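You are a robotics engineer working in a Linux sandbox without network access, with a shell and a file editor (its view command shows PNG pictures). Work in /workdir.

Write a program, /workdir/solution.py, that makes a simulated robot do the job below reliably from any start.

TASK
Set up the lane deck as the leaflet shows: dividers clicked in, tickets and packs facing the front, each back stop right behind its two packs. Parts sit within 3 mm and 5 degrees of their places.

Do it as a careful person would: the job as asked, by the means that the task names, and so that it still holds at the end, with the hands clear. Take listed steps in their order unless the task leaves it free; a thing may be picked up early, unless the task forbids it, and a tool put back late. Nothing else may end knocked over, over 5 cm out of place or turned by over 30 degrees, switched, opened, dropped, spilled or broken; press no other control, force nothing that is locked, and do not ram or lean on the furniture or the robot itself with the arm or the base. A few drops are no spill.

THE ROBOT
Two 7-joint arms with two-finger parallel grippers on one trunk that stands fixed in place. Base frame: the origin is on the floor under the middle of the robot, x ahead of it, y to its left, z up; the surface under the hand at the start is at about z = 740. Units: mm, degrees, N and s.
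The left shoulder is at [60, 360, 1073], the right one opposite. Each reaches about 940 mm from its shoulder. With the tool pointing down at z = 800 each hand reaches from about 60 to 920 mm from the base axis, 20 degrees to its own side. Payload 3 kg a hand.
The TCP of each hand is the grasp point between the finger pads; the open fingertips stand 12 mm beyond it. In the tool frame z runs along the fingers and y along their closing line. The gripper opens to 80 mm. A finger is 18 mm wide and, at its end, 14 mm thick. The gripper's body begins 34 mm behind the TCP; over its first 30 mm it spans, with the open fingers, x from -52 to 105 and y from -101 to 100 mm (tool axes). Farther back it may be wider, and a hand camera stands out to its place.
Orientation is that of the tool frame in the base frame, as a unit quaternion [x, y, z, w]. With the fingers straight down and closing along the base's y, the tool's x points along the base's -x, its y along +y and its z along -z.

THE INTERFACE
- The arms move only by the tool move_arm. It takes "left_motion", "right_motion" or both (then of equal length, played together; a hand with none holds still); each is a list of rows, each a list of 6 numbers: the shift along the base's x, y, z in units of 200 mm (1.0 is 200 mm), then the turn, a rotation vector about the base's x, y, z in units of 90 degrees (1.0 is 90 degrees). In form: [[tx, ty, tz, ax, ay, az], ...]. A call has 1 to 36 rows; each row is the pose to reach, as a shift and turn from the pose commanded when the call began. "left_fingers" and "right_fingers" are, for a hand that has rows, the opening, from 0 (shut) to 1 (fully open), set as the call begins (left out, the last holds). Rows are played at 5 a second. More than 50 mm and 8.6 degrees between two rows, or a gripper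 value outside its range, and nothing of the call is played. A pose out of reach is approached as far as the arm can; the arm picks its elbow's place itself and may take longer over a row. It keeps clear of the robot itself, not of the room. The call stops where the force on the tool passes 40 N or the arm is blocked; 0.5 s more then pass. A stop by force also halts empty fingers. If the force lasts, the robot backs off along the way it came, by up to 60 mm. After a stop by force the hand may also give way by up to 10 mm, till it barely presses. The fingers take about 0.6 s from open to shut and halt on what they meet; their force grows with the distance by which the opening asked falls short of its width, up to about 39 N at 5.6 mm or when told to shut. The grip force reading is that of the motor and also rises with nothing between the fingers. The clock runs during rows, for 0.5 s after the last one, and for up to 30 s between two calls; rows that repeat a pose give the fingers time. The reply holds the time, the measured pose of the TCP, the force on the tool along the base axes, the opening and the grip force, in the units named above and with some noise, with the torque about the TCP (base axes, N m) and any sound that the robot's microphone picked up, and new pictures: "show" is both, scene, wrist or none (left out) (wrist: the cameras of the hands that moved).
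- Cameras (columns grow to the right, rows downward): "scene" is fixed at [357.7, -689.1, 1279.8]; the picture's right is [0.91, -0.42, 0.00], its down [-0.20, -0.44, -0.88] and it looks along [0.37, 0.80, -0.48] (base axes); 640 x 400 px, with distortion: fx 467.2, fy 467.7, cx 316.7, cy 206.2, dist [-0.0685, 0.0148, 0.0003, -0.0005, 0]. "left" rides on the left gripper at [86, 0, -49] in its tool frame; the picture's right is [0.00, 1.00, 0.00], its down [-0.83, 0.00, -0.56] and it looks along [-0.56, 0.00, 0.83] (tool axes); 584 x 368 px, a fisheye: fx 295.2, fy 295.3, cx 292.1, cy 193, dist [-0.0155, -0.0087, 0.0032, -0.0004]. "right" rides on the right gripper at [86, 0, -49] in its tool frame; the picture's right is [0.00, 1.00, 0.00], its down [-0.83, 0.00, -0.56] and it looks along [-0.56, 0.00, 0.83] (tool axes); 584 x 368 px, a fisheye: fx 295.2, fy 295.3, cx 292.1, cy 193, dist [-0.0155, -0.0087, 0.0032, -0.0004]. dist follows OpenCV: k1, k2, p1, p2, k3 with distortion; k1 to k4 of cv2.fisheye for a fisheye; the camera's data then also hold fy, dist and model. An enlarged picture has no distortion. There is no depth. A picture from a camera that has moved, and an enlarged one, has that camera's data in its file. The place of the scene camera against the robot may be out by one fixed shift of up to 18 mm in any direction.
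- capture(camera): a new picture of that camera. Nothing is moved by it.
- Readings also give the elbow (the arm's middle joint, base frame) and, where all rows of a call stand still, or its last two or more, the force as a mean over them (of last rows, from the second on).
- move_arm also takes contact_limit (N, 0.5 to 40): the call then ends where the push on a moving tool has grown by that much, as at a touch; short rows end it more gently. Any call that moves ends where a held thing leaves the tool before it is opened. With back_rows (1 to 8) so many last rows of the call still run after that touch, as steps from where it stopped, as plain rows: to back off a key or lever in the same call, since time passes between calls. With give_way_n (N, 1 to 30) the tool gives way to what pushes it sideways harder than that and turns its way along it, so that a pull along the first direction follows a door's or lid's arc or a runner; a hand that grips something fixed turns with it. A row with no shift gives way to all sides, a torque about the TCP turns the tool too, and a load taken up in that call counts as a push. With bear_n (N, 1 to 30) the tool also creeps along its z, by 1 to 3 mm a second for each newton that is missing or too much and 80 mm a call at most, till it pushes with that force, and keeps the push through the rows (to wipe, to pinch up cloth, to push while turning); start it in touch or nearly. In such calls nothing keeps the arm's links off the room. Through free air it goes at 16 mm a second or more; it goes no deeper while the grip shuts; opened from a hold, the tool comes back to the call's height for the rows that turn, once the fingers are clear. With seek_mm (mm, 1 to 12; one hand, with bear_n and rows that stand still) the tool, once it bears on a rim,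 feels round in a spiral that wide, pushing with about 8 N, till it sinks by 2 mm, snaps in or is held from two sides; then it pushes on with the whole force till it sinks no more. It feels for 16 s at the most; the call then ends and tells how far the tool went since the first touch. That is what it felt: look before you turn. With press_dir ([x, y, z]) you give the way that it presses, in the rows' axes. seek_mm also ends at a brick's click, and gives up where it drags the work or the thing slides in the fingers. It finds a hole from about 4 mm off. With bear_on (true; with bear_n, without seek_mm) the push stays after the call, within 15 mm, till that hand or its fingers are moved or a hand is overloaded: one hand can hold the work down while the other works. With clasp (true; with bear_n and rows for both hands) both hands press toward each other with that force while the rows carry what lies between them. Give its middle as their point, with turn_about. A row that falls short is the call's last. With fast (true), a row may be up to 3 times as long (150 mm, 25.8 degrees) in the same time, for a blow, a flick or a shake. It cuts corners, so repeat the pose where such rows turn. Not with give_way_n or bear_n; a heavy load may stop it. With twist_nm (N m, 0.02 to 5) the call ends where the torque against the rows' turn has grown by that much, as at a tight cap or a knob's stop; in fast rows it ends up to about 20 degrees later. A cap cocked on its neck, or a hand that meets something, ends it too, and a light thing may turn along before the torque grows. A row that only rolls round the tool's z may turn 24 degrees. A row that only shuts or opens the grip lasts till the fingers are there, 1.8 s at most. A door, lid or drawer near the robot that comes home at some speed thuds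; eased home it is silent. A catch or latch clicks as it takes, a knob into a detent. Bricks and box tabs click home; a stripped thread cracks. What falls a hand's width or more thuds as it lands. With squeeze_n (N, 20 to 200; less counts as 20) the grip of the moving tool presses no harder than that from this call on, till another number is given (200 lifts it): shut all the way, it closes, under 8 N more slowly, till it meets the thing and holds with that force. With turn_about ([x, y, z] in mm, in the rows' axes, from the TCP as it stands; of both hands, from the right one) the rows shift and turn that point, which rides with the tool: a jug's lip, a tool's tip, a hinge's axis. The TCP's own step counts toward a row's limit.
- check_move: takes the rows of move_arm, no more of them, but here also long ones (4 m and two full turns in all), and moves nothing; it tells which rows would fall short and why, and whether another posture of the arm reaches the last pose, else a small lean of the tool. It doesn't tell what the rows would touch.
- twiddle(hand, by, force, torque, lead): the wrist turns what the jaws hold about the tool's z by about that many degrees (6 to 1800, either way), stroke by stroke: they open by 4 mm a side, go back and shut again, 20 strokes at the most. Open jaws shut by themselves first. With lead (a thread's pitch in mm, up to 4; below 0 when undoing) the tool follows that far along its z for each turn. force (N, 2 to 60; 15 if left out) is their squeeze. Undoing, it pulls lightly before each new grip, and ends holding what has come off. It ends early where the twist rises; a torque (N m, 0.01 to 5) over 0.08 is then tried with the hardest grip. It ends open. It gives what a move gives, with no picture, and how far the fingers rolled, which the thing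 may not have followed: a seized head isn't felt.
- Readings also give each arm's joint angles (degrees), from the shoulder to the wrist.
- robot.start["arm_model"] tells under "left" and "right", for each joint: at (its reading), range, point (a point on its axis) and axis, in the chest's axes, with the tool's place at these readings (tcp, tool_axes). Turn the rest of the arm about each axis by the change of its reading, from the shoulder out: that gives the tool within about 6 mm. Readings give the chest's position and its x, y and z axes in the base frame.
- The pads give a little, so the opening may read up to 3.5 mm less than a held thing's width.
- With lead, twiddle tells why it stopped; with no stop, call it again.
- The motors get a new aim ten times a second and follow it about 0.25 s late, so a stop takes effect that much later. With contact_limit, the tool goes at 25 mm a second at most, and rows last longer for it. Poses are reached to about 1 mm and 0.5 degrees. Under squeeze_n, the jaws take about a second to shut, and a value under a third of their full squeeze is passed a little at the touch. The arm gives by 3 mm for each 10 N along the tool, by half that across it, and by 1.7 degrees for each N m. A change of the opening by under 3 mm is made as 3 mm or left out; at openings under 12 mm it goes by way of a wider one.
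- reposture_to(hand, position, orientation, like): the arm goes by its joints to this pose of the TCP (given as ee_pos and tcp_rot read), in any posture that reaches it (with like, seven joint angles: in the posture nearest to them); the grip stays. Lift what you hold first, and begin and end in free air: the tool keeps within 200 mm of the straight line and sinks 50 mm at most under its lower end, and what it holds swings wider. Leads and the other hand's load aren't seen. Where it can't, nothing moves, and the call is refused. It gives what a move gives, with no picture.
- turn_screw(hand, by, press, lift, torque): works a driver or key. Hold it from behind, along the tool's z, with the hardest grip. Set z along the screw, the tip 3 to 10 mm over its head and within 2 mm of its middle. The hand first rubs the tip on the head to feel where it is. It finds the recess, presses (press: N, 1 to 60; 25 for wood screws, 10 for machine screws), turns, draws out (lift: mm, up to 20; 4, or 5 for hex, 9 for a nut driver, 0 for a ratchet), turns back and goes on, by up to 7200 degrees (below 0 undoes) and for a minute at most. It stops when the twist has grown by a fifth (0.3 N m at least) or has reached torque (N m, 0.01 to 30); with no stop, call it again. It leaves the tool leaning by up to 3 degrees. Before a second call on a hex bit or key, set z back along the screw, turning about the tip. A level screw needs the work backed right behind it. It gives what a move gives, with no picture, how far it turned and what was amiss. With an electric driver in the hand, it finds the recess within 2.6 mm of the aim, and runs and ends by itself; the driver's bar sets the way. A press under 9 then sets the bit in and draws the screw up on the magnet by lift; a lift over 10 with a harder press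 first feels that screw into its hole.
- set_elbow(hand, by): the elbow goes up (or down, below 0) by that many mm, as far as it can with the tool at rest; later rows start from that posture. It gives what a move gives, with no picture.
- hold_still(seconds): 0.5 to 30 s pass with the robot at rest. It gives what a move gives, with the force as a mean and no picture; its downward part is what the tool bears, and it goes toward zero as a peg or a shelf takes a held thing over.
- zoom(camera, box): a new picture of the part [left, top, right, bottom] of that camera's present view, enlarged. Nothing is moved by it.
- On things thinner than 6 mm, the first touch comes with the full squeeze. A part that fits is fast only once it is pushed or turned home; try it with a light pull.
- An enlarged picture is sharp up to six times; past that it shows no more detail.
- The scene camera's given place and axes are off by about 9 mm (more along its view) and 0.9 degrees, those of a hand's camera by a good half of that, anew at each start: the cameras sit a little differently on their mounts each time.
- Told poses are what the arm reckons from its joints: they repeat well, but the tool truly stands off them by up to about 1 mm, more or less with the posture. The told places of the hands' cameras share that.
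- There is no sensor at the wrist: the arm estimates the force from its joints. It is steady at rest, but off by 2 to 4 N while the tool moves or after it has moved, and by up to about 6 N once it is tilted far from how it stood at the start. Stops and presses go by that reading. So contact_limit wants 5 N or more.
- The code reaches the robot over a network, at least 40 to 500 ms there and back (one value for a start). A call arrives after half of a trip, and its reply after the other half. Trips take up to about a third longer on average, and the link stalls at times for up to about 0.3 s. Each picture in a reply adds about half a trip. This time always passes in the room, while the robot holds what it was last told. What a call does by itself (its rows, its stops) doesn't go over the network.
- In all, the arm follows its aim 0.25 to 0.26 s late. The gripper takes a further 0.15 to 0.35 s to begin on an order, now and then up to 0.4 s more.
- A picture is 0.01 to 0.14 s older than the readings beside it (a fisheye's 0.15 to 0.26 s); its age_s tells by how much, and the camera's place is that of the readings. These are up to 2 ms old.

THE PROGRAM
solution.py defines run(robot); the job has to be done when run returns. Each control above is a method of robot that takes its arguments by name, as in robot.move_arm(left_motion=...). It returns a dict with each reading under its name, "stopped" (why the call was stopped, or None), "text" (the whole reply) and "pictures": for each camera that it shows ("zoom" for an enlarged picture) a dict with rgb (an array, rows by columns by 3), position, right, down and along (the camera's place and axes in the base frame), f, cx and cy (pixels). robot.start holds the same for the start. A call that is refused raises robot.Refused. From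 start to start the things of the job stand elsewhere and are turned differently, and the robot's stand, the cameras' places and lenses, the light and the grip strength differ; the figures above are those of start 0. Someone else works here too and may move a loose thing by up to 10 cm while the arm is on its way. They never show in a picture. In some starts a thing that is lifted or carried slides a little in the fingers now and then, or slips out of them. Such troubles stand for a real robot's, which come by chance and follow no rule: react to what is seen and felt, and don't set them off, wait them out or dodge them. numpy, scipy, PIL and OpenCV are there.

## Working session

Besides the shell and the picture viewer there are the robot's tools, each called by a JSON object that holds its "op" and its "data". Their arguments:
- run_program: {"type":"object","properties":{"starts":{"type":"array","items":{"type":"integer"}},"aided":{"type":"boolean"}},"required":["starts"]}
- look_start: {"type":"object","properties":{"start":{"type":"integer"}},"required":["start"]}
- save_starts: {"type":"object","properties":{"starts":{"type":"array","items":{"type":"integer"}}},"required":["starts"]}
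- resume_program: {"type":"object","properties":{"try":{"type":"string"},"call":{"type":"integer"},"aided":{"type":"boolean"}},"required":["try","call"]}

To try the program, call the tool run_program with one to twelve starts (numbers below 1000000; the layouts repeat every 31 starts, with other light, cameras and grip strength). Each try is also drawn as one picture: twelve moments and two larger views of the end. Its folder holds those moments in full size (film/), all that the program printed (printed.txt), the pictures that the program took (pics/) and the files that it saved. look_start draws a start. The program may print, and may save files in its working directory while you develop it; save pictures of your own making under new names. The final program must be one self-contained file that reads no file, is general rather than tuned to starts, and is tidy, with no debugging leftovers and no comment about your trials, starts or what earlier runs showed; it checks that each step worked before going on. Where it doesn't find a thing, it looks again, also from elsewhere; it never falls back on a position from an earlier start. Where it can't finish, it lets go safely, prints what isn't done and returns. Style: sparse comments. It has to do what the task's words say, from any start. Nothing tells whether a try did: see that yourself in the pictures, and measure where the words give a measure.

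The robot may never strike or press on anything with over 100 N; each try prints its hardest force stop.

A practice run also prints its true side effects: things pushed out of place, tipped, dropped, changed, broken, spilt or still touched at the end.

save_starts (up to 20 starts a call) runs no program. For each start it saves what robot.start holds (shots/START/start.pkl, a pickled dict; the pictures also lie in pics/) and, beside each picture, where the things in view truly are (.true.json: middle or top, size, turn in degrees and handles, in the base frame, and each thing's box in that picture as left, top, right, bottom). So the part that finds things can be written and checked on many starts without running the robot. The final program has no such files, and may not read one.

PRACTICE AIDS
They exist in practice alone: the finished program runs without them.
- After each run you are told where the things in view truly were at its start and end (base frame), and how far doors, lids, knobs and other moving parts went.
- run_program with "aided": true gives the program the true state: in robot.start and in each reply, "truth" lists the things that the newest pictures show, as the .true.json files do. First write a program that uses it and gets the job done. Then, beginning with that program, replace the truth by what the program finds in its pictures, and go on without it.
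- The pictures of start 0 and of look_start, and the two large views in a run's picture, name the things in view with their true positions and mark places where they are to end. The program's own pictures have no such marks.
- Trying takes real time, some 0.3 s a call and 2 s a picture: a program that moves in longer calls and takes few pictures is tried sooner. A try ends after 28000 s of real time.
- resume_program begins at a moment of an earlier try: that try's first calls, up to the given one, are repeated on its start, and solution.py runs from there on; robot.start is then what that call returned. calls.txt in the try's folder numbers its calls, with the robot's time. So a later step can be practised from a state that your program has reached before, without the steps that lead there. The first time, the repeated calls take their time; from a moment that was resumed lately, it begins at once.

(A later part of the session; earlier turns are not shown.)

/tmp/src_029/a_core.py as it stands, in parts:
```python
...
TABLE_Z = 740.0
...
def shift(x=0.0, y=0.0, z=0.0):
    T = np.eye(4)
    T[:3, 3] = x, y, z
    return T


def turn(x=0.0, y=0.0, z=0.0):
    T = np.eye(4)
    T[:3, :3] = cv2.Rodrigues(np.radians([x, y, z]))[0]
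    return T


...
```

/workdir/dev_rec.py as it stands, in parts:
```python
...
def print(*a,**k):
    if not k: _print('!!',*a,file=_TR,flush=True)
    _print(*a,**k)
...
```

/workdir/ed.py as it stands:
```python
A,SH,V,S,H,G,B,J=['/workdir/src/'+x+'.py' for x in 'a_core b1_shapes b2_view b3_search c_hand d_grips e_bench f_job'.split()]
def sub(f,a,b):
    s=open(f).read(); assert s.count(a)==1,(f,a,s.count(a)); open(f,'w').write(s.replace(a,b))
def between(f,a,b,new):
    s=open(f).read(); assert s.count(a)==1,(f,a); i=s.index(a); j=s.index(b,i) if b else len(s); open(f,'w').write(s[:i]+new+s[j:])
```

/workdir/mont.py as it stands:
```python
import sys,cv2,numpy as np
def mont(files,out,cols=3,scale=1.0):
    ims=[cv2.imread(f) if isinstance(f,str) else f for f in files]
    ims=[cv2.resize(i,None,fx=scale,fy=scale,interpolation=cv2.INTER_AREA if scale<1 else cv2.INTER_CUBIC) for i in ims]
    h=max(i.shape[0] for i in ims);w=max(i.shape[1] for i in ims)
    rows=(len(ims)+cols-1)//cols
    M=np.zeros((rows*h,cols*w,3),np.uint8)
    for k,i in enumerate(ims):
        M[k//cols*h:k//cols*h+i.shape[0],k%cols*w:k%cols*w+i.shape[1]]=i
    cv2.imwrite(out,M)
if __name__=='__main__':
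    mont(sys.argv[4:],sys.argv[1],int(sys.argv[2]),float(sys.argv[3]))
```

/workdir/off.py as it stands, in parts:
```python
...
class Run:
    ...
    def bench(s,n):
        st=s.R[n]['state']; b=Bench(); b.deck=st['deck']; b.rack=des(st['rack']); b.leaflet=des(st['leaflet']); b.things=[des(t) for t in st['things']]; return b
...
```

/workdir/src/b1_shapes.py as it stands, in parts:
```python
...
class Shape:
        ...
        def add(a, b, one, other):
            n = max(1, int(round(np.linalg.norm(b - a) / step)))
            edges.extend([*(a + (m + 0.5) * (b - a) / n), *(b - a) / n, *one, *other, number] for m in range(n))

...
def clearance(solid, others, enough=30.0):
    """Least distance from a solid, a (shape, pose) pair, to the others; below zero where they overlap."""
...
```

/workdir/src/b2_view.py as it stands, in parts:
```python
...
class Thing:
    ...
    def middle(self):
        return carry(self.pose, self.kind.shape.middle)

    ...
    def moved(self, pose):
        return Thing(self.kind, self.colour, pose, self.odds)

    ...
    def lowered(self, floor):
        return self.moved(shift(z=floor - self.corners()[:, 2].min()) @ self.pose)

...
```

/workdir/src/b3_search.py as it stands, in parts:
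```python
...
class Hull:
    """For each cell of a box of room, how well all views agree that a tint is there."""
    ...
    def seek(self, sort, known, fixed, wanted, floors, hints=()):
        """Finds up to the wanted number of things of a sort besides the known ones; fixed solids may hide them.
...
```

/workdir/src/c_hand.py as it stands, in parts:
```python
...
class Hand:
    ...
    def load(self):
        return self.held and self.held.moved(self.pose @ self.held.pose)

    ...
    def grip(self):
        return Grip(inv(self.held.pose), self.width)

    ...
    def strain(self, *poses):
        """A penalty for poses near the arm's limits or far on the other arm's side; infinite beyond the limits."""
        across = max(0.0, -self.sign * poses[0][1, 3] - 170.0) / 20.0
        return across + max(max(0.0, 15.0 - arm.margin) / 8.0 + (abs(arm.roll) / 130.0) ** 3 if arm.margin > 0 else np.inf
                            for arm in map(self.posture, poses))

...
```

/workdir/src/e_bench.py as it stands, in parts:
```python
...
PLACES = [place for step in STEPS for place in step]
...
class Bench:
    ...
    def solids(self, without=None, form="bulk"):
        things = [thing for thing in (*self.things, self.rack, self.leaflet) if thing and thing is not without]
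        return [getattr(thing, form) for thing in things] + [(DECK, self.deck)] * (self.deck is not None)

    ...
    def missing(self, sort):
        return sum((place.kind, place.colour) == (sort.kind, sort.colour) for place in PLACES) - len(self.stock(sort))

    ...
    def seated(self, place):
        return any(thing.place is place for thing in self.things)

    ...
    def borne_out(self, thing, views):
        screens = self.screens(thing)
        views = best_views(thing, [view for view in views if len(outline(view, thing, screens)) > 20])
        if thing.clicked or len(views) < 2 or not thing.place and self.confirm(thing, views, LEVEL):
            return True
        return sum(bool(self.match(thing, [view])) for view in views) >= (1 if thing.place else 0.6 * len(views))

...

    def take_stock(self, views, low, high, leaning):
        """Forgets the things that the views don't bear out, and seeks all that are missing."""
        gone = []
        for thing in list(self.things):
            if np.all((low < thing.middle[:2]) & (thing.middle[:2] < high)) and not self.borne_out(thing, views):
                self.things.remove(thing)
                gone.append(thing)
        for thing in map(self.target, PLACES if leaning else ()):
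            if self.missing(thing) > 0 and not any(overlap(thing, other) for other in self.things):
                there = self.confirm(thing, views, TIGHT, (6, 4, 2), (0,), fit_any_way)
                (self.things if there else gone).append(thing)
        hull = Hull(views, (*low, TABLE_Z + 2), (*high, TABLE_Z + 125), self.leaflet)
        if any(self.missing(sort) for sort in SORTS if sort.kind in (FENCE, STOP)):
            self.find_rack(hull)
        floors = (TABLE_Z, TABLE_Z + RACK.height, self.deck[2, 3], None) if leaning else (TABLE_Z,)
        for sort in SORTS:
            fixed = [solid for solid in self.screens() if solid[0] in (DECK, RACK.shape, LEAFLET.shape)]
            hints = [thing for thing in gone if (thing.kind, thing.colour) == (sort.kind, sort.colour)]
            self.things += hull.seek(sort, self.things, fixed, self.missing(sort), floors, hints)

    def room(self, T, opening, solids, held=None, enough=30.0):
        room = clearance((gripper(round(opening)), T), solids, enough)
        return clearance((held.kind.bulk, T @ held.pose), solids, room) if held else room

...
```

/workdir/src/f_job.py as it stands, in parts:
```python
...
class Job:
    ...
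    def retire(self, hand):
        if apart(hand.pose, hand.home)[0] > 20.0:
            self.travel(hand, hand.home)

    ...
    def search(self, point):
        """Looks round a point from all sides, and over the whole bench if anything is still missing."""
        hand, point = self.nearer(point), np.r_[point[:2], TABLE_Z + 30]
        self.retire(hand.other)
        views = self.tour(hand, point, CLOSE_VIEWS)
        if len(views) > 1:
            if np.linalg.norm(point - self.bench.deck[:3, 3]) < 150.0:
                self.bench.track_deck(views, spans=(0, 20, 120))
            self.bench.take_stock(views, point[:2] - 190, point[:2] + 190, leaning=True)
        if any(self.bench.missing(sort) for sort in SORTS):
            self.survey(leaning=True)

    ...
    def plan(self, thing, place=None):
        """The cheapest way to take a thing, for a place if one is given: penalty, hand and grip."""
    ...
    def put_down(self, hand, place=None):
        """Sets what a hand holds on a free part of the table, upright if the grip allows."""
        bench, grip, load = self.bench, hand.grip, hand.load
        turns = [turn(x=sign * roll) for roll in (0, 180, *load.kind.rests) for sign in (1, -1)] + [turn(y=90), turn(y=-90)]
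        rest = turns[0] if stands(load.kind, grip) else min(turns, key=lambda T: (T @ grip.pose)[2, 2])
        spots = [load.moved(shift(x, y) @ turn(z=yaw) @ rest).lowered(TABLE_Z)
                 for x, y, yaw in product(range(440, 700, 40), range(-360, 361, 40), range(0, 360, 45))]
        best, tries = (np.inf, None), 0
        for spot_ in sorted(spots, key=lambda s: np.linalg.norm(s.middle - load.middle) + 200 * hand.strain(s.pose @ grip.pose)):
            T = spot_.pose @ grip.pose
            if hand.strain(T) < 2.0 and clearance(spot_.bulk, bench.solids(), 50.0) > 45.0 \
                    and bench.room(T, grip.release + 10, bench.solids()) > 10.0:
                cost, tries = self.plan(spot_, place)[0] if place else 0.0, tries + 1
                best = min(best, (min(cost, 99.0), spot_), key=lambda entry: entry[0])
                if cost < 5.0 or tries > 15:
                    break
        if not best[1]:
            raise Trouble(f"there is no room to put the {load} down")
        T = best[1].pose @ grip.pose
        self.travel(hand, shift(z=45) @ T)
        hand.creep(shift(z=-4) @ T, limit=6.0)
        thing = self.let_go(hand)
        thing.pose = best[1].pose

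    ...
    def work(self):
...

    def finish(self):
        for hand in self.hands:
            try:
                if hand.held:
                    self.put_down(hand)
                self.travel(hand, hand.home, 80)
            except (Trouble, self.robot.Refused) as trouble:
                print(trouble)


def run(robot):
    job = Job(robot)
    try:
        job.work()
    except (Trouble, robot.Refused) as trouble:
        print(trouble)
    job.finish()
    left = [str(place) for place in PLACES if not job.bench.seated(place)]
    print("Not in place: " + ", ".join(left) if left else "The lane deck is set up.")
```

```bash
cd /workdir && for r in runs/02[0-8]*; do f=$r/trace.txt; [ -f $f ] || f=$r/printed.txt; echo "$r: $(grep -c 'not where it was' $f) notwhere, $(grep -c 'slipped' $f) slipped, $(grep -c '' $f) lines; $(tail -2 $r/printed.txt | head -1 | cut -c1-80)"; done; ls runs/028_start64; cat runs/028_start64/printed.txt
```

```text
runs/020_start47: 0 notwhere, 0 slipped, 25 lines; [578, 60, 883] right hand would fall short: row 1 (row 1: joint 1 at its end (1 
runs/021_start47: 0 notwhere, 0 slipped, 10 lines; elbow right 860.2 [580.6, 10.8, 943.0] [40.8, 28.4, -2.6, 96.6, -11.9, 64.7, -45
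runs/022_start37: 0 notwhere, 0 slipped, 536 lines; Not in place: back stop, back stop, back stop
runs/022_start63: 0 notwhere, 0 slipped, 299 lines; Not in place: violet pack, orange pack, back stop, back stop, back stop
runs/022_start68: 9 notwhere, 0 slipped, 534 lines; Not in place: back stop, back stop, back stop
runs/022_start85: 0 notwhere, 0 slipped, 143 lines; Not in place: violet price fence, orange price fence, green price fence, violet 
runs/023_start37: 0 notwhere, 2 slipped, 22 lines; 
runs/024_start32: 0 notwhere, 2 slipped, 49 lines; 
runs/024_start36: 0 notwhere, 0 slipped, 95 lines; 
runs/025_start36: 0 notwhere, 0 slipped, 81 lines; RES 0 2.5 var 2 seek True [ 1.7 -0.1] -9.5 ([624.0, -90.0, 800.0], 1) 6.0 ([624.
runs/025_start40: 2 notwhere, 0 slipped, 44 lines; 
runs/026_start32: 0 notwhere, 2 slipped, 238 lines; 
runs/026_start33: 0 notwhere, 0 slipped, 114 lines; Not in place: divider, divider, divider, violet price fence, orange price fence,
runs/026_start34: 0 notwhere, 0 slipped, 307 lines; The lane deck is set up.
runs/026_start36: 0 notwhere, 0 slipped, 295 lines; The lane deck is set up.
runs/027_start33: 0 notwhere, 4 slipped, 463 lines; Not in place: orange price fence, violet pack, orange pack, green pack, violet p
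runs/027_start38: 2 notwhere, 6 slipped, 466 lines; Not in place: green pack, green pack, back stop, back stop, back stop
runs/027_start39: 0 notwhere, 1 slipped, 289 lines; Not in place: violet price fence, violet pack, orange pack, green pack, violet p
runs/027_start41: 1 notwhere, 1 slipped, 299 lines; Not in place: divider, violet price fence, orange price fence, green price fence
runs/028_start116: 0 notwhere, 0 slipped, 6 lines; Not in place: divider, divider, divider, divider, violet price fence, orange pri
runs/028_start64: 1 notwhere, 0 slipped, 317 lines; The lane deck is set up.
runs/028_start65: 0 notwhere, 0 slipped, 291 lines; The lane deck is set up.
runs/028_start70: 0 notwhere, 0 slipped, 287 lines; The lane deck is set up.
calls.txt
film
film.png
pics
printed.txt
rec.pkl
solution.py
begin t=0
survey t=53
    deck [-0.7 -0.6  0. ] 0.99 [0.5, 0.5, 0.3, 0.2, 0.4, 0.7]
  take_stock views[10, 11, 12, 13, 14, 15] (360, -600) (1010, 620) False t=81
    <violet price fence [791.5 333.6 766. ] h-112 u1.00>
    <green price fence [828.3 318.1 766. ] h-113 u1.00>
    <orange price fence [865.4 302.7 766. ] h-113 u1.00>
    <back stop [749.1 232.  788. ] h-113 u1.00>
    <back stop [786.  216.5 788. ] h66 u1.00>
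    <back stop [823.3 200.8 788. ] h69 u1.00>
    <divider [641.4 237.3 765.5] h14 u1.00>
    <divider [577.4 183.8 765.5] h2 u1.00>
    <divider [576.5 375.1 765.5] h21 u1.00>
    <divider [561.5 309.  745. ] h-7 u-0.12>
    <violet pack [ 634.  -322.1  768. ] h-92 u1.00>
    <violet pack [ 799.  -149.2  768. ] h-103 u1.00>
    <orange pack [ 519.8 -182.1  768. ] h-110 u1.00>
    <orange pack [ 575.1 -360.6  768. ] h-61 u1.00>
    <green pack [ 608.9 -213.9  768. ] h-76 u1.00>
    <green pack [ 730.9 -314.8  768. ] h-65 u1.00>
    rack <rack [810.3 276.2 748. ] h-113 u1.00> missing [] seated 0
pick <divider [576.5 375.1 765.5] h21 u1.00> <divider [   0.  -120.    15.5] h0 u1.00> t=81
      elbow left [15.3, 4.0, -27.5] [15.3, 3.9, -27.5]
      confirm divider views[16] True [ 1.2 -1.4  0.  -0.  -0.  -0.2] 0.9 
  grasp left <divider [578.1 374.2 765.5] h21 u1.00> grip(w3 at[ 0.  0. 41.] in[ 0.  0. -1.])  t=101
      confirm divider views[17] True [-1.5  2.1 -0.  -0.   0.   0.1] 0.96 
      confirm divider views[17, 16] True [ 0.3 -0.1  0.  -0.  -0.  -0.1] 0.66 
insert left <divider [   0.  -120.    15.5] h0 u1.00> t=118
      deck [ 0.8  0.5 -0. ] 0.98 [0.3, 0.4]
      inspect views[18, 19] [ 0.1  0.   0.3 -0.3 -0.3 -0.3] 0.81 
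      deck [0.2 0.2 0. ] 0.99 [0.2, 0.3]
      inspect views[20, 21] [ 0.2 -0.2  0.5  0.1 -0.2  0.1] 0.78 
  ~ left stopped in row 9 (left hand): the force on the tool changed by as much  short 3.8 F [1.1, -0.5, 2.2] gap 3.1
  ~ left  snap short 1.6 F [-9.5, 9.4, 25.7] gap 3.1
  click True
    deck [-0.1 -0.5 -0. ] 1.0 [0.3, 0.4]
    confirm divider views[22, 23] True [0.1 0.2 0.7 0.6 0.3 0.4] 0.74 
  CHECK divider 0.0 0.0 0.0 0.0 seated
pick <divider [641.4 237.3 765.5] h14 u1.00> <divider [  0.  -40.   15.5] h0 u1.00> t=152
      elbow left [-38.1, 16.4, 39.3] [-38.1, 16.4, 39.3]
      confirm divider views[24] True [ 0.7 -1.1  0.   0.  -0.   0.1] 0.86 
  grasp left <divider [642.3 236.4 765.5] h14 u1.00> grip(w3 at[ 0.  0. 41.] in[ 0.  0. -1.])  t=159
      confirm divider views[25] True [-1.   2.  -0.   0.   0.  -0.2] 0.96 
      confirm divider views[25, 24] True [ 0.2 -0.1  0.   0.  -0.  -0. ] 0.69 
insert left <divider [  0.  -40.   15.5] h0 u1.00> t=174
      deck [-0.1 -0.  -0.1] 0.99 [0.3, 0.4]
      inspect views[26, 27] [ 1.   0.1  0.6 -0.2 -0.4 -0.2] 0.84 
      deck [-0.1  0.1  0.1] 0.95 [0.3, 0.3]
      inspect views[28, 29] [-0.1 -0.6  0.4  0.  -0.1 -0.1] 0.84 
  ~ left stopped in row 8 (left hand): the force on the tool changed by as much  short 3.7 F [2.6, -0.1, 1.7] gap 3.1
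  ~ left  snap short 1.2 F [-2.3, 3.8, 18.3] gap 3.1
  click True
    deck [-0.1 -0.  -0. ] 0.99 [0.2, 0.4]
    confirm divider views[30, 31] True [0.  0.5 0.2 0.5 0.2 0.4] 0.76 
  CHECK divider 0.0 0.0 0.0 0.0 seated
pick <divider [561.5 309.  745. ] h-7 u-0.12> <divider [ 0.  40.  15.5] h0 u1.00> t=204
      confirm divider views[32] True [-0.4 -0.1  0.5  0.   0.3  0. ] 0.94 
  grasp left <divider [561.4 309.6 745. ] h-7 u-0.12> grip(w52 at[28.  0. 26.] in[-0.3  1.   0. ])  t=211
      confirm divider views[33] True [ 0.4  0.1 -1.1  0.   0.2  0. ] 0.9 
      confirm divider views[33, 32] True [-0.3 -0.1  0.9  0.  -0.  -0. ] 0.75 
hand_over left grip(w3 at[-26.   0.  41.] in[ 0.  0. -1.]) t=235
    elbow left [15.4, 14.2, 20.5] [15.4, 14.2, 20.5]
    inspect views[34, 35] [ 0.3 -1.   1.  -0.1 -0.1  0.1] 0.49 
insert right <divider [ 0.  40.  15.5] h0 u1.00> t=266
      deck [ 0.1 -0.1  0.1] 0.99 [0.3, 0.3]
      inspect views[36, 37] [ 0.1 -0.9 -1.   0.3 -0.1 -0.3] 0.92 
      deck [ 0.1 -0.   0.1] 0.96 [0.4, 0.3]
      inspect views[38, 39] [-0.2  0.3 -0.2 -0.   0.1 -0. ] 0.89 
  ~ right   short 2.9 F [0.3, 0.8, 5.0] gap 3.1
  click False
~ right   short 5.5 F [0.3, 0.5, -2.5] gap 15.1
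    deck [-0.1  0.1 -0.1] 0.98 [0.4, 0.4]
    confirm divider views[40, 41] True [0.6 0.1 0.7 0.3 0.1 0.2] 0.75 
  CHECK divider 1.2 0.2 2.4 0.6 NOT SEATED
press <divider [624.4  50.  785.5] h0 u1.00> <divider [ 0.  40.  15.5] h0 u1.00> t=309
  ~ right stopped in row 20 (right hand): the force on the tool changed by as mu  short 5.6 F [0.4, 0.6, -0.8] gap 0.0
    ~ right   short 2.9 F [-0.2, 0.1, 4.0] gap 0.0
    ~ right   short 2.9 F [-0.7, -0.4, 9.0] gap 0.0
    ~ right   short 2.8 F [-2.1, -0.8, 13.9] gap 0.0
    ~ right   short 1.9 F [-2.0, -0.6, 17.2] gap 0.0
    ~ right  snap short 1.6 F [-5.9, -4.2, 21.4] gap 0.0
    ~ right   short 9.9 F [-0.2, -0.9, 3.7] gap 0.0
    click True
      deck [ 0.  0. -0.] 0.99 [0.3, 0.3]
      confirm divider views[42, 43] True [-0.4 -0.2 -1.  -0.1 -0.1 -0.2] 0.78 
    CHECK divider 0.0 0.0 0.0 0.0 seated
pick <divider [577.4 183.8 765.5] h2 u1.00> <divider [  0.  120.   15.5] h0 u1.00> t=327
      confirm divider views[44] True [-0.9 -0.7  0.   0.   0.  -0.2] 0.84 
  grasp left <divider [576.5 183.1 765.5] h2 u1.00> grip(w3 at[ 0.  0. 41.] in[ 0.  0. -1.])  t=329
      confirm divider views[45] True [ 0.7  1.4 -0.  -0.   0.   0.4] 0.89 
      confirm divider views[45, 44] True [-0.2 -0.3  0.   0.   0.  -0. ] 0.71 
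insert left <divider [  0.  120.   15.5] h0 u1.00> t=352
      deck [-0.6 -0.2 -0. ] 0.95 [0.4, 0.4]
      inspect views[46, 47] [ 0.4 -0.2  0.9 -0.3  0.2 -0.2] 0.87 
      deck [0.5 0.4 0.2] 0.92 [0.2, 0.3]
      inspect views[48, 49] [ 0.4 -0.   0.3  0.  -0.1 -0.1] 0.85 
  ~ left stopped in row 9 (left hand): the force on the tool changed by as much  short 3.8 F [2.9, 0.2, 2.5] gap 3.1
  ~ left  snap short 1.4 F [-6.5, 3.9, 25.1] gap 3.1
  click True
    deck [-0.4 -0.1 -0.1] 0.95 [0.2, 0.3]
    confirm divider views[50, 51] True [-0.   0.3  0.2  0.6  0.2  0.6] 0.76 
  CHECK divider 0.0 0.0 0.0 0.0 seated
slide_rack [-19.9   2.2   0. ] t=380
      confirm back stop views[52] True [-0.4 -0.1 -0.  -0.8 -0.   1.1] 0.71 
  grasp left <back stop [749.7 232.2 788. ] h-112 u1.00> grip(w3 at[ 0.   0.  81.5] in[ 0.  0. -1.])  t=383
      confirm rack views[53] True [-1.  -0.1 -0.  -0.   0.  -0.1] 1.0 
      confirm back stop views[53, 52] True [ 0.1  0.4  0.   2.   0.  -1.1] 0.77 
pick <violet price fence [771.3 335.3 766. ] h-112 u1.00> <violet price fence [-68. -80.  10.] h-90 u1.00> t=403
      confirm violet price fence views[54] True [-1.7  3.1 -0.  -0.8 -0.  -1.9] 0.97 
  grasp left <violet price fence [775.1 335.6 766. ] h-114 u1.00> grip(w4 at[ 0.  0. 31.] in[ 0.  0. -1.])  t=407
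      confirm violet price fence views[55] True [-0.1 -0.4 -0.   0.5  0.  -0.2] 0.9 
      confirm violet price fence views[55, 54] True [ 0.1  0.7  0.   0.9 -0.   0.2] 0.86 
insert left <violet price fence [-68. -80.  10.] h-90 u1.00> t=422
    elbow right [43.5, -16.2, -25.8] [43.5, -16.2, -25.8]
      deck [ 0.5 -0.2 -0. ] 0.89 [0.2, 0.3]
      inspect views[56, 57] [-0.8  0.2 -0.1  0.2  0.2 -0.1] 0.89 
      deck [0.2 0.3 0.1] 0.9 [0.1, 0.2]
      inspect views[58, 59] [ 0.3 -0.3 -0.1 -0.1  0.1  0.1] 0.81 
    deck [-0.1 -0.3 -0. ] 0.92 [0.1, 0.3]
    confirm violet price fence views[60, 61] True [-0.  -0.1 -0.8 -0.  -0.3 -0.2] 0.91 
  CHECK violet price fence 0.0 0.0 0.0 0.0 seated
pick <green price fence [808.1 319.8 766. ] h-113 u1.00> <green price fence [-68.  80.  10.] h-90 u1.00> t=454
      confirm green price fence views[62] True [-0.6  3.8 -0.   0.7 -0.  -1.7] 0.92 
  grasp left <green price fence [811.7 319.  766. ] h-114 u1.00> grip(w4 at[ 0.  0. 31.] in[ 0.  0. -1.])  t=458
      confirm green price fence views[63] True [-0.8 -0.2  0.  -0.5 -0.  -0. ] 0.77 
      confirm green price fence views[63, 62] True [ 0.8  0.6 -0.   0.9  0.   0. ] 0.86 
insert left <green price fence [-68.  80.  10.] h-90 u1.00> t=473
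      deck [-0.2 -0.2 -0.1] 0.95 [0.2, 0.2]
      inspect views[64, 65] [-0.6  0.2  0.3  0.4  0.8 -0.1] 0.89 
      deck [ 0.3  0.  -0.1] 0.87 [0.1, 0.2]
      inspect views[66, 67] [ 0.7  0.3  0.2  0.2 -0.8  0.1] 0.87 
    deck [-0.3  0.1  0. ] 0.87 [0.2, 0.2]
    confirm green price fence views[68, 69] True [ 0.6 -0.6 -0.7  0.1 -0.1 -0.2] 0.77 
  CHECK green price fence 0.0 0.0 0.0 0.0 seated
pick <orange price fence [845.2 304.4 766. ] h-113 u1.00> <orange price fence [-68.   0.  10.] h-90 u1.00> t=498
      confirm orange price fence views[70] True [ 1.2  4.5  0.  -1.9  0.  -1.7] 0.89 
  grasp left <orange price fence [849.5 301.3 766. ] h-115 u1.00> grip(w4 at[-2.3  0.  31.3] in[-0.3  0.  -1. ])  t=501
      confirm orange price fence views[71] True [-1.  -1.1 -0.   0.7  0.  -0.1] 0.56 
      confirm orange price fence views[71, 70] True [ 0.9  0.8  0.  -0.7  0.  -1. ] 0.61 
insert left <orange price fence [-68.   0.  10.] h-90 u1.00> t=516
      deck [0.2 0.1 0. ] 0.9 [0.2, 0.3]
      inspect views[72, 73] [ 35.1   0.1  35.6  -0.1 -89.8   0.1] 0.86 
hand_over left grip(w4 at[-27.3   0.   17.7] in[ 1.   0.  -0.3]) t=531
    elbow left [-37.4, 46.1, 59.2] [7.1, 25.7, 13.1]
    inspect views[74, 75] [-16.8  -0.    0.6  -0.   24.6  -0.1] 0.91 
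hand_over right grip(w4 at[15.7  0.  31.3] in[-0.3  0.  -1. ]) t=569
    inspect views[76, 77] [-35.8  -0.2  15.2  -0.   48.2   0.5] 0.7 
hand_over right grip(w4 at[-18.   0.  31.] in[ 0.  0. -1.]) t=579
    inspect views[78, 79] [-4.2  0.2 -0.3  0.3  2.4 -0.1] 0.74 
hand_over left grip(w4 at[28.2  0.  24.5] in[-0.9  0.   0.5]) t=599
    inspect views[80, 81] [1.2 0.1 7.  0.4 7.5 0. ] 0.69 
hand_over right grip(w4 at[-18.   0.  31.] in[ 0.  0. -1.]) t=632
    inspect views[82, 83] [-4.7 -0.4  3.  -0.1  9.2 -0. ] 0.79 
put_down left <orange price fence [-68.   0.  10.] h-90 u1.00> t=655
  ~ left stopped in row 12 (left hand): the force on the tool changed by as muc  short 5.8 F [0.9, 0.8, 0.6] gap 3.9
pick <orange price fence [480.   0. 760.] h-90 u1.00> <orange price fence [-68.   0.  10.] h-90 u1.00> t=667
      confirm orange price fence views[84] True [ 0.4 -1.   0.  -2.5  0.   0.3] 0.97 
  grasp right <orange price fence [479.9  -0.4 760. ] h-90 u1.00> grip(w4 at[ 0.  0. 31.] in[ 0.  0. -1.])  t=678
      confirm orange price fence views[85] True [-0.1  0.9  0.   2.7  0.  -0.2] 0.78 
      confirm orange price fence views[85, 84] True [ 0.1 -0.8  0.  -1.4  0.   0.1] 0.81 
insert right <orange price fence [-68.   0.  10.] h-90 u1.00> t=694
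      deck [-0.2  0.2  0.1] 0.91 [0.5, 0.4]
      inspect views[86, 87] [-0.1 -0.6  0.7  0.1 -0.5 -0.1] 0.79 
      deck [ 0.3 -0.2 -0.1] 0.98 [0.4, 0.4]
      inspect views[88, 89] [-0.3  0.  -0.3 -0.5  0.7  0.2] 0.74 
    deck [ 0.1 -0.1  0.1] 0.92 [0.5, 0.4]
    confirm orange price fence views[90, 91] True [ 0.1 -0.2 -0.5 -0.1  0.   0.1] 0.83 
  CHECK orange price fence 0.0 0.0 0.0 0.0 seated
pick <violet pack [ 634.  -322.1  768. ] h-92 u1.00> <violet pack [-46. -80.  28.] h-90 u1.00> t=718
      elbow right [54.4, 6.9, -48.2] [54.4, 6.9, -48.2]
      confirm violet pack views[92] True [-0.8  0.4 -0.  -0.   0.   0. ] 0.97 
  grasp right <violet pack [ 634.4 -321.3  768. ] h-92 u1.00> grip(w26 at[ 0.  0. 47.] in[ 0.  0. -1.])  t=724
      elbow right [27.0, 25.2, -23.0] [27.0, 25.2, -23.0]
      confirm violet pack views[93] True [-0.9 -0.3  0.   0.  -0.  -0.1] 0.77 
      confirm violet pack views[93, 92] True [ 0.9  0.2  0.   0.  -0.  -0. ] 0.9 
insert right <violet pack [-46. -80.  28.] h-90 u1.00> t=741
      deck [-0.1  0.1  0.1] 0.93 [0.5, 0.5]
      inspect views[94, 95] [-1.  -0.4 -1.1 -0.2  1.9 -0.1] 0.71 
    deck [ 0.1  0.1 -0. ] 0.95 [0.5, 0.5]
    confirm violet pack views[96, 97] True [-0.9 -0.5  1.3 -0.7  2.1 -0.3] 0.78 
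  CHECK violet pack -0.7 1.5 0.0 0.3 seated
pick <orange pack [ 519.8 -182.1  768. ] h-110 u1.00> <orange pack [-46.   0.  28.] h-90 u1.00> t=764
      confirm orange pack views[98] True [-0.5  0.6  0.  -0.   0.  -0.4] 0.94 
  grasp right <orange pack [ 520.5 -181.8  768. ] h-110 u1.00> grip(w26 at[ 0.  0. 47.] in[ 0.  0. -1.])  t=768
      elbow right [43.8, 14.0, -21.5] [43.8, 14.0, -21.5]
      confirm orange pack views[99] True [ 1.   0.1  0.  -0.   0.   0.2] 0.88 
      confirm orange pack views[99, 98] True [-0.9 -0.   0.  -0.   0.   0. ] 0.9 
insert right <orange pack [-46.   0.  28.] h-90 u1.00> t=785
      deck [ 0.1 -0.2 -0. ] 0.93 [0.4, 0.4]
      inspect views[100, 101] [ 0.1  0.1 -1.3  0.   1.  -0. ] 0.82 
    deck [-0.3  0.2  0. ] 0.91 [0.5, 0.6]
    confirm orange pack views[102, 103] True [ 1.   0.5  1.3  1.2 -0.1 -0.9] 0.82 
  CHECK orange pack 1.1 -0.7 0.0 0.9 seated
pick <green pack [ 608.9 -213.9  768. ] h-76 u1.00> <green pack [-46.  80.  28.] h-90 u1.00> t=810
      elbow right [51.8, 4.2, -36.0] [51.8, 4.2, -36.0]
      confirm green pack views[104] True [-0.6  0.3 -0.   0.  -0.   0.4] 0.89 
  grasp right <green pack [ 609.  -213.3  768. ] h-75 u1.00> grip(w26 at[ 0.  0. 47.] in[ 0.  0. -1.])  t=815
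      confirm green pack views[105] True [-0.5 -0.6  0.   0.   0.  -0.5] 0.76 
      confirm green pack views[105, 104] True [ 0.5  0.3  0.   0.  -0.   0.2] 0.84 
insert right <green pack [-46.  80.  28.] h-90 u1.00> t=832
      deck [ 0.1  0.  -0. ] 0.95 [0.4, 0.4]
      inspect views[106, 107] [-1.1 -0.5 -1.1 -0.2  1.3 -0.2] 0.86 
    deck [ 0.2 -0.2 -0. ] 0.94 [0.3, 0.5]
    confirm green pack views[108, 109] True [ 0.8  0.4 -0.4  0.   0.4 -0.6] 0.73 
  CHECK green pack 0.4 -0.6 0.0 0.4 seated
pick <orange pack [ 575.1 -360.6  768. ] h-61 u1.00> <orange pack [-18.   0.  28.] h-90 u1.00> t=860
      elbow right [8.4, 7.1, -23.8] [8.5, 7.1, -23.8]
      confirm orange pack views[110] True [-0.1  1.   0.   0.   0.   0.7] 0.93 
  grasp right <orange pack [ 575.9 -360.   768. ] h-61 u1.00> grip(w26 at[ 0.  0. 47.] in[ 0.  0. -1.])  t=866
      elbow right [26.2, 17.4, -24.9] [26.2, 17.3, -24.9]
      confirm orange pack views[111] True [ 0.9 -0.4  0.   0.  -0.  -0.7] 0.89 
      confirm orange pack views[111, 110] True [-0.7  0.1  0.   0.   0.   0.5] 0.9 
insert right <orange pack [-18.   0.  28.] h-90 u1.00> t=882
    elbow left [44.5, -0.6, -21.6] [44.5, -0.6, -21.6]
      deck [-0.1  0.1  0.1] 0.91 [0.4, 0.6]
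      inspect views[112, 113] [-0.2 -0.1 -1.8 -0.1  0.9 -0.1] 0.75 
    deck [ 0.4 -0.1  0.1] 0.92 [0.4, 0.6]
    confirm orange pack views[114, 115] True [ 0.8  0.6  1.   1.6  0.7 -1.2] 0.76 
  CHECK orange pack 24.7 -0.7 0.0 0.8 NOT SEATED
push <orange pack [630.4   9.  795.6] h-91 u1.00> <orange pack [-18.   0.  28.] h-90 u1.00> t=906
      deck [-0.5  0.2 -0. ] 0.92 [0.5, 0.6]
      confirm orange pack views[116, 117] True [ 0.9 -1.1  1.5 -0.8 -0.7 -0.8] 0.48 
    CHECK orange pack -1.5 -0.9 0.0 0.8 seated
pick <green pack [ 730.9 -314.8  768. ] h-65 u1.00> <green pack [-18.  80.  28.] h-90 u1.00> t=923
      confirm green pack views[118] True [-0.1  1.2 -0.   0.  -0.  -0.4] 0.88 
  grasp right <green pack [ 731.9 -314.2  768. ] h-65 u1.00> grip(w26 at[ 0.  0. 47.] in[ 0.  0. -1.])  t=928
      confirm green pack views[119] True [-0.7 -0.6  0.   0.  -0.  -1. ] 0.75 
      confirm green pack views[119, 118] True [ 0.5  0.3  0.   0.  -0.   0.5] 0.81 
insert right <green pack [-18.  80.  28.] h-90 u1.00> t=944
      deck [ 0.1 -0.  -0. ] 0.92 [0.4, 0.5]
      inspect views[120, 121] [ 0.2 -0.6 -0.4 -0.2  0.8 -0.2] 0.82 
    deck [ 0.4 -0.1 -0.1] 0.92 [0.5, 0.7]
    confirm green pack views[122, 123] True [-0.   0.5 -0.9  0.1  0.3 -0.3] 0.62 
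  CHECK green pack 24.0 0.6 0.0 0.4 NOT SEATED
push <green pack [629.7  90.3 795.6] h-90 u1.00> <green pack [-18.  80.  28.] h-90 u1.00> t=975
      deck [-0.2  0.1  0. ] 0.95 [0.6, 0.7]
      confirm green pack views[124, 125] True [-1.   1.  -0.5  0.6  0.9  0.8] 0.64 
    CHECK green pack 0.9 1.0 0.0 0.8 seated
pick <violet pack [ 799.  -149.2  768. ] h-103 u1.00> <violet pack [-18. -80.  28.] h-90 u1.00> t=990
      confirm violet pack views[126] True [-0.3  0.3  0.  -0.   0.  -0.4] 0.97 
  grasp right <violet pack [ 799.4 -149.   768. ] h-103 u1.00> grip(w26 at[13.7  0.  47.3] in[-0.3  0.  -1. ])  t=995
      confirm violet pack views[127] True [-2.2 -0.6  0.   0.   0.  -0.9] 0.82 
      confirm violet pack views[127, 126] True [2.1 0.4 0.  0.  0.  0.5] 0.91 
insert right <violet pack [-18. -80.  28.] h-90 u1.00> t=1011
    elbow right [2.5, 28.2, 22.2] [2.5, 28.2, 22.2]
      deck [ 0.2 -0.2 -0. ] 0.93 [0.6, 0.5]
      inspect views[128, 129] [-1.3 -0.1 -0.9 -0.1  1.3 -0.1] 0.79 
    elbow right [3.1, 28.1, 21.7] [3.1, 28.1, 21.7]
~ right   short 2.6 F [0.3, -0.4, -1.9] gap 32.5
    deck [0.1 0.1 0.2] 0.92 [0.6, 0.5]
    confirm violet pack views[130, 131] True [-1.3 -0.6  0.6 -0.3  2.  -0.9] 0.83 
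  CHECK violet pack 23.1 0.6 0.0 0.8 NOT SEATED
push <violet pack [629.1 -69.6 795.6] h-91 u1.00> <violet pack [-18. -80.  28.] h-90 u1.00> t=1038
      deck [-0.2  0.  -0.1] 0.94 [0.5, 0.5]
      confirm violet pack views[132, 133] True [ 0.4  0.6  1.3  0.1  0.3 -0.4] 0.58 
    CHECK violet pack 0.1 -0.4 0.0 0.4 seated
slide_rack [20.2 -1.7 -0. ] t=1053
      confirm back stop views[134] True [-2.7 -1.5  0.   1.6 -0.  -3.8] 0.75 
  grasp left <back stop [726.8 238.1 787.8] h-117 u1.00> grip(w3 at[ 0.   0.  81.5] in[ 0.  0. -1.])  t=1056
      confirm rack views[135] True [-1.   2.  -0.  -0.   0.  -2.8] 0.94 
      confirm back stop views[135, 134] True [ 0.2 -1.1  0.  -1.8 -0.1 -1.9] 0.75 
pick <back stop [823.8 200.3 788. ] h69 u1.00> <back stop [  0. -80.  32.] h-90 u1.00> t=1077
      confirm back stop views[136] False [0. 0. 0. 0. 0. 0.] 0.49 
the back stop is not where it was
search [823.8 200.3 788. ] t=1081
  take_stock views[137, 138, 139] [633.8  10.3] [1013.8  390.3] t=1100
      confirm back stop views[137, 138, 139] False [0. 0. 0. 0. 0. 0.] 0.0 
      confirm back stop views[137, 138, 139] False [0. 0. 0. 0. 0. 0.] 0.43 
      confirm back stop views[137, 138, 139] False [0. 0. 0. 0. 0. 0.] 0.42 
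    <back stop [780.9 214.6 788. ] h61 u1.00>
    <back stop [746.7 235.6 788.5] h-120 u1.00>
    <back stop [817.9 195.3 788. ] h-118 u1.00>
    rack <rack [812.1 272.3 748. ] h-119 u1.00> missing [] seated 13
pick <back stop [817.9 195.3 788. ] h-118 u1.00> <back stop [  0. -80.  32.] h-90 u1.00> t=1100
      confirm back stop views[140] True [-0.5 -0.1 -0.  -0.5  0.  -0.3] 0.72 
  grasp left <back stop [818.4 195.6 787.9] h-119 u1.00> grip(w3 at[ 0.   0.  81.5] in[ 0.  0. -1.])  t=1106
      confirm rack views[141] True [ 0.   0.1 -0.   0.  -0.  -0.1] 0.95 
      confirm back stop views[141, 140] True [-0.  -0.  -0.   0.  -0.   0.1] 0.72 
insert left <back stop [  0. -80.  32.] h-90 u1.00> t=1127
      deck [ 0.1  0.3 -0.3] 0.86 [0.2, 0.3]
      inspect views[142, 143] [-2.8 -0.6  0.2 -0.3  0.3 -0.1] 0.82 
      deck [0.  0.3 0. ] 0.9 [0.2, 0.3]
      inspect views[144, 145] [ 2.1  0.8 -0.4  0.2 -1.5 -0.1] 0.73 
      deck [-0.  -0.4  0.1] 0.86 [0.3, 0.3]
      inspect views[146, 147] [ 0.3 -0.2  0.   0.  -0.6 -0. ] 0.69 
    deck [-0.2  0.1 -0. ] 0.86 [0.3, 0.3]
    confirm back stop views[148, 149] True [-1.1 -0.1  0.4 -0.3  0.4 -0.3] 0.73 
  CHECK back stop 0.0 0.0 0.0 0.0 seated
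pick <back stop [780.9 214.6 788. ] h61 u1.00> <back stop [ 0.  0. 32.] h-90 u1.00> t=1165
      confirm back stop views[150] True [  1.    0.2  -0.   -0.   -0.  179.1] 0.67 
  grasp left <back stop [781.2 215.6 788. ] h-120 u1.00> grip(w3 at[ 0.   0.  81.5] in[ 0.  0. -1.])  t=1169
      confirm rack views[151] True [-1.1  0.2 -0.  -0.   0.  -0.1] 0.99 
      confirm back stop views[151, 150] True [ 0.   0.3  0.   0.2  0.  -0.3] 0.69 
insert left <back stop [ 0.  0. 32.] h-90 u1.00> t=1185
      deck [ 0.   0.2 -0.1] 0.87 [0.4, 0.4]
      inspect views[152, 153] [ 0.9  0.3  1.2  0.3  0.2 -0.2] 0.75 
      deck [ 0.3 -0.2  0.1] 0.82 [0.4, 0.5]
      inspect views[154, 155] [-1.1 -0.3 -0.6 -0.1  0.6  0. ] 0.74 
    deck [-0.2  0.1 -0. ] 0.8 [0.5, 0.4]
    confirm back stop views[156, 157] True [-0.3 -0.3  0.4 -0.   0.6 -0.4] 0.75 
  CHECK back stop 0.0 0.0 0.0 0.0 seated
pick <back stop [746.7 235.6 788.5] h-120 u1.00> <back stop [ 0. 80. 32.] h-90 u1.00> t=1217
      elbow left [-22.4, 25.3, 23.5] [-22.4, 25.3, 23.5]
      confirm back stop views[158] True [ 0.2 -1.1 -0.  -2.1 -0.   1.3] 0.63 
  grasp left <back stop [746.9 235.3 788.5] h-119 u1.00> grip(w3 at[ 0.   0.  81.5] in[ 0.  0. -1.])  t=1221
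      confirm rack views[159] True [ 0.3 -0.4 -0.  -0.   0.  -0.1] 0.98 
      confirm back stop views[159, 158] True [-0.3  0.2  0.   1.2  0.1 -1.3] 0.67 
insert left <back stop [ 0. 80. 32.] h-90 u1.00> t=1238
      deck [-0.1  0.2  0.1] 0.86 [0.4, 0.4]
      inspect views[160, 161] [-0.1  0.1 -0.4  0.2  0.5 -0.1] 0.75 
      deck [ 0.4 -0.3  0.1] 0.88 [0.5, 0.5]
      inspect views[162, 163] [-0.4 -0.1 -0.7  0.1  0.3 -0.1] 0.75 
    deck [-0.3  0.3 -0.2] 0.84 [0.4, 0.4]
    confirm back stop views[164, 165] True [-0.1 -1.3  0.3 -0.9  1.  -1.3] 0.87 
  CHECK back stop 0.0 0.0 0.0 0.0 seated
The lane deck is set up.
real 1568 sim 1278.8 looks 166
```

```bash
cd /workdir && cat > e1.py <<'EOF'
from ed import *
sub(B,'''    def take_stock(self, views, low, high, leaning):
        """Forgets the things that the views don't bear out, and seeks all that are missing."""
''','''    def take_stock(self, views, low, high, leaning, border=0.0):
        """Within an area, forgets the things that the views don't bear out and seeks all that are missing.

        The search takes in a border, so that what lies across the area's edge is not forced into it.
        """
        def within(thing):
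            return np.all((low < thing.middle[:2]) & (thing.middle[:2] < high))

''')
sub(B,"if np.all((low < thing.middle[:2]) & (thing.middle[:2] < high)) and not self.borne_out(thing, views):","if within(thing) and not self.borne_out(thing, views):")
sub(B,"hull = Hull(views, (*low, TABLE_Z + 2), (*high, TABLE_Z + 125), self.leaflet)",
"hull = Hull(views, (*np.subtract(low, border), TABLE_Z + 2), (*np.add(high, border), TABLE_Z + 125),\n                    self.leaflet)")
sub(B,"self.things += hull.seek(sort, self.things, fixed, self.missing(sort), floors, hints)",
"self.things += filter(within, hull.seek(sort, self.things, fixed, self.missing(sort), floors, hints))")
sub(J,"point[:2] - 190, point[:2] + 190, leaning=True)","point[:2] - 190, point[:2] + 190, leaning=True, border=32.0)")
between(J,"        spots = [load.moved(shift(x, y)","        if not best[1]:",'''        sites = [load.moved(shift(x, y) @ turn(z=yaw) @ rest).lowered(TABLE_Z)
                 for x, y, yaw in product(range(440, 700, 40), range(-360, 361, 40), range(0, 360, 45))]
        sites.sort(key=lambda site: np.linalg.norm(site.middle - load.middle) + 200 * hand.strain(site.pose @ grip.pose))
        best, tries = (np.inf, None), 0
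        for site in sites:
            T = site.pose @ grip.pose
            if hand.strain(T) < 2.0 and clearance(site.bulk, bench.solids(), 50.0) > 45.0 \\
                    and bench.room(T, grip.release + 10, bench.solids()) > 10.0:
                cost, tries = self.plan(site, place)[0] if place else 0.0, tries + 1
                best = min(best, (min(cost, 99.0), site), key=lambda entry: entry[0])
                if cost < 5.0 or tries > 15:
                    break
''')
between(J,"    def finish(self):",None,'''    def finish(self):
        """Sets down what is still held and takes the hands clear; each hand gets a second chance."""
        for hand in self.hands * 2:
            try:
                if hand.held:
                    self.put_down(hand)
                self.retire(hand)
            except (Trouble, self.robot.Refused) as trouble:
                print(trouble)


def run(robot):
    job = Job(robot)
    try:
        job.work()
    finally:
        job.finish()
        left = [str(place) for place in PLACES if not job.bench.seated(place)]
        print("Not in place: " + ", ".join(left) if left else "The lane deck is set up.")
''')
EOF
python3 e1.py && cat src/*.py | awk 'length>120{print NR": "length": "$0}'; cat off.py | head -50
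```

```text
571: 122:                     dark, bright = (plan[i:i + len(score), j:j + score.shape[1]] for i, j in (s[k] + edge for s in sides))
793: 143:             if all(np.linalg.norm(middle - at) > (50 if kind is RACK else 14) or np.abs(np.diag(T.T @ U)).min() < 0.94 for at, U, _ in chosen):
913: 122:         return across + max(max(0.0, 15.0 - arm.margin) / 8.0 + (abs(arm.roll) / 130.0) ** 3 if arm.margin > 0 else np.inf
1097: 121:         options.append((abs(yaw) / 40 + sum(hand.strain(pose @ grip.pose, shift(z=60) @ pose @ grip.pose @ shift(z=-100))
1394: 121:         routes.sort(key=lambda route: np.linalg.norm(np.diff([T[:3, 3] for T in [start] + route], axis=0), axis=1).sum())
1659: 121:         solids = [(DECK, bench.deck), bench.leaflet.solid] + [thing.bulk for thing in bench.things if thing not in parts]
1662: 123:             return min(max(hand.spare(shift(*way) @ part.pose @ grip.pose) for grip in GRIPS[part.kind] if grip.cost < 1.5)
1666: 122:             return all(clearance((RACK.shape, shift(*way * share) @ bench.rack.pose), solids) > 6.0 for share in (0.5, 1))
1674: 130:         ways = [carry(turn(z=toward + angle), (length, 0, 0)) for length in range(20, 121, 10) for angle in (0, -25, 25, -50, 50)]
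1737: 124:         turns = [turn(x=sign * roll) for roll in (0, 180, *load.kind.rests) for sign in (1, -1)] + [turn(y=90), turn(y=-90)]
1741: 121:         sites.sort(key=lambda site: np.linalg.norm(site.middle - load.middle) + 200 * hand.strain(site.pose @ grip.pose))
1921: 121:                 fitting = [place for place in places if (place.kind, place.colour) == (hand.held.kind, hand.held.colour)]
import pickle,glob,json,time,sys,os
exec(''.join(open(f).read() for f in sorted(glob.glob('/workdir/src/*.py'))))
from mont import mont
np.set_printoptions(suppress=True,linewidth=170,precision=2)
class FH:
    def __init__(s,skew=None): s.skew=np.zeros(6) if skew is None else skew
def draw(view,things,k=1.0,pts=None):
    im=cv2.resize(view.picture['rgb'][:,:,::-1].copy(),None,fx=k,fy=k,interpolation=cv2.INTER_CUBIC)
    for t in things:
        i=outline(view,t,[o.solid for o in things if o is not t])
        for u,v in view.project(carry(t.pose,t.solid[0].point[i])): cv2.circle(im,(int((u+.5)*k*8-4),int((v+.5)*k*8-4)),8,(0,255,255) if t.kind is not PACK else (255,255,0),-1,cv2.LINE_AA,3)
    if pts is not None:
        for u,v in view.project(pts): cv2.circle(im,(int((u+.5)*k*8-4),int((v+.5)*k*8-4)),8,(0,0,255),-1,cv2.LINE_AA,3)
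    return cv2.rotate(im,cv2.ROTATE_180)
def load_survey(s,run='011'):
    f=f'/workdir/cache_{run}_{s}.pkl'
    R=pickle.load(open(f'/workdir/runs/{run}_start{s}/rec.pkl','rb'))
    H={'left':FH(),'right':FH()}
    mk=lambda r:View(r['pic'],H[r['side']],[(gripper(r['gap']),r['pose'])])
    if os.path.exists(f): deck,H['left'].skew,H['right'].skew=pickle.load(open(f,'rb'))
    else:
        deck,m=max((spot([mk(r)],shift(640,0,768),RIMS,(180,260),np.arange(-21,22,3)) for r in R if r['tag']=='start'),key=lambda a:a[1])
        V=[mk(r) for r in R if r['tag']=='cal']; deck=calibrate(V,deck)
        print('cal',len(V),deck[:3,3],heading(deck[:,0]),H['left'].skew,H['right'].skew,np.std([v.nudge for v in V],0))
        pickle.dump((deck,H['left'].skew,H['right'].skew),open(f,'wb'))
    T={}
    for r in R:
        for t in r['truth'] or []: T[(t['name'],tuple(t['centre']))]=t
    return deck,[mk(r) for r in R if r['tag'] in('start','survey')],list(T.values())
def err(t,truth):
    c=[x for x in truth if t.kind.name.split()[-1] in x['name']]
    x=min(c,key=lambda x:np.linalg.norm(x['centre']-t.middle))
    yaw=heading(t.pose[:,0])-(90 if t.kind is DIVIDER else 0)*1
    return np.round(t.middle-x['centre'],1),round((yaw-x['yaw']+90)%180-90,1),x['tilt']
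KINDS={k.name:k for k in (DIVIDER,FENCE,STOP,PACK,RACK,LEAFLET)}
def des(x):
    if not x: return None
    t=Thing(KINDS[x[0]],x[1],x[2].copy()); t.place=None if x[3] is None else PLACES[x[3]]; t.clicked=x[4]; t.odds=x[5] if len(x)>5 else t.odds; return t
class Run:
    def __init__(s,name):
        s.R=pickle.load(open(glob.glob(f'/workdir/runs/{name}*/rec.pkl')[0],'rb'))
    def view(s,n):
        r=s.R[n]; pic=dict(r['pic']); pic['rgb']=cv2.imdecode(pic['rgb'],1)
        k=0 if r['side']=='left' else 1
        v=View(pic,FH(s.R[-1]['state']['skew'][k]),[(gripper(round(g)),p) for p,g in r['poses']]); v.tool=r['poses'][0][0]; v.n=n; return v
    def bench(s,n):
        st=s.R[n]['state']; b=Bench(); b.deck=st['deck']; b.rack=des(st['rack']); b.leaflet=des(st['leaflet']); b.things=[des(t) for t in st['things']]; return b
    def loads(s,n):
        r=s.R[n]; k=0 if r['side']=='left' else 1; out=[]
        for i,h in enumerate(r['state']['held']):
```

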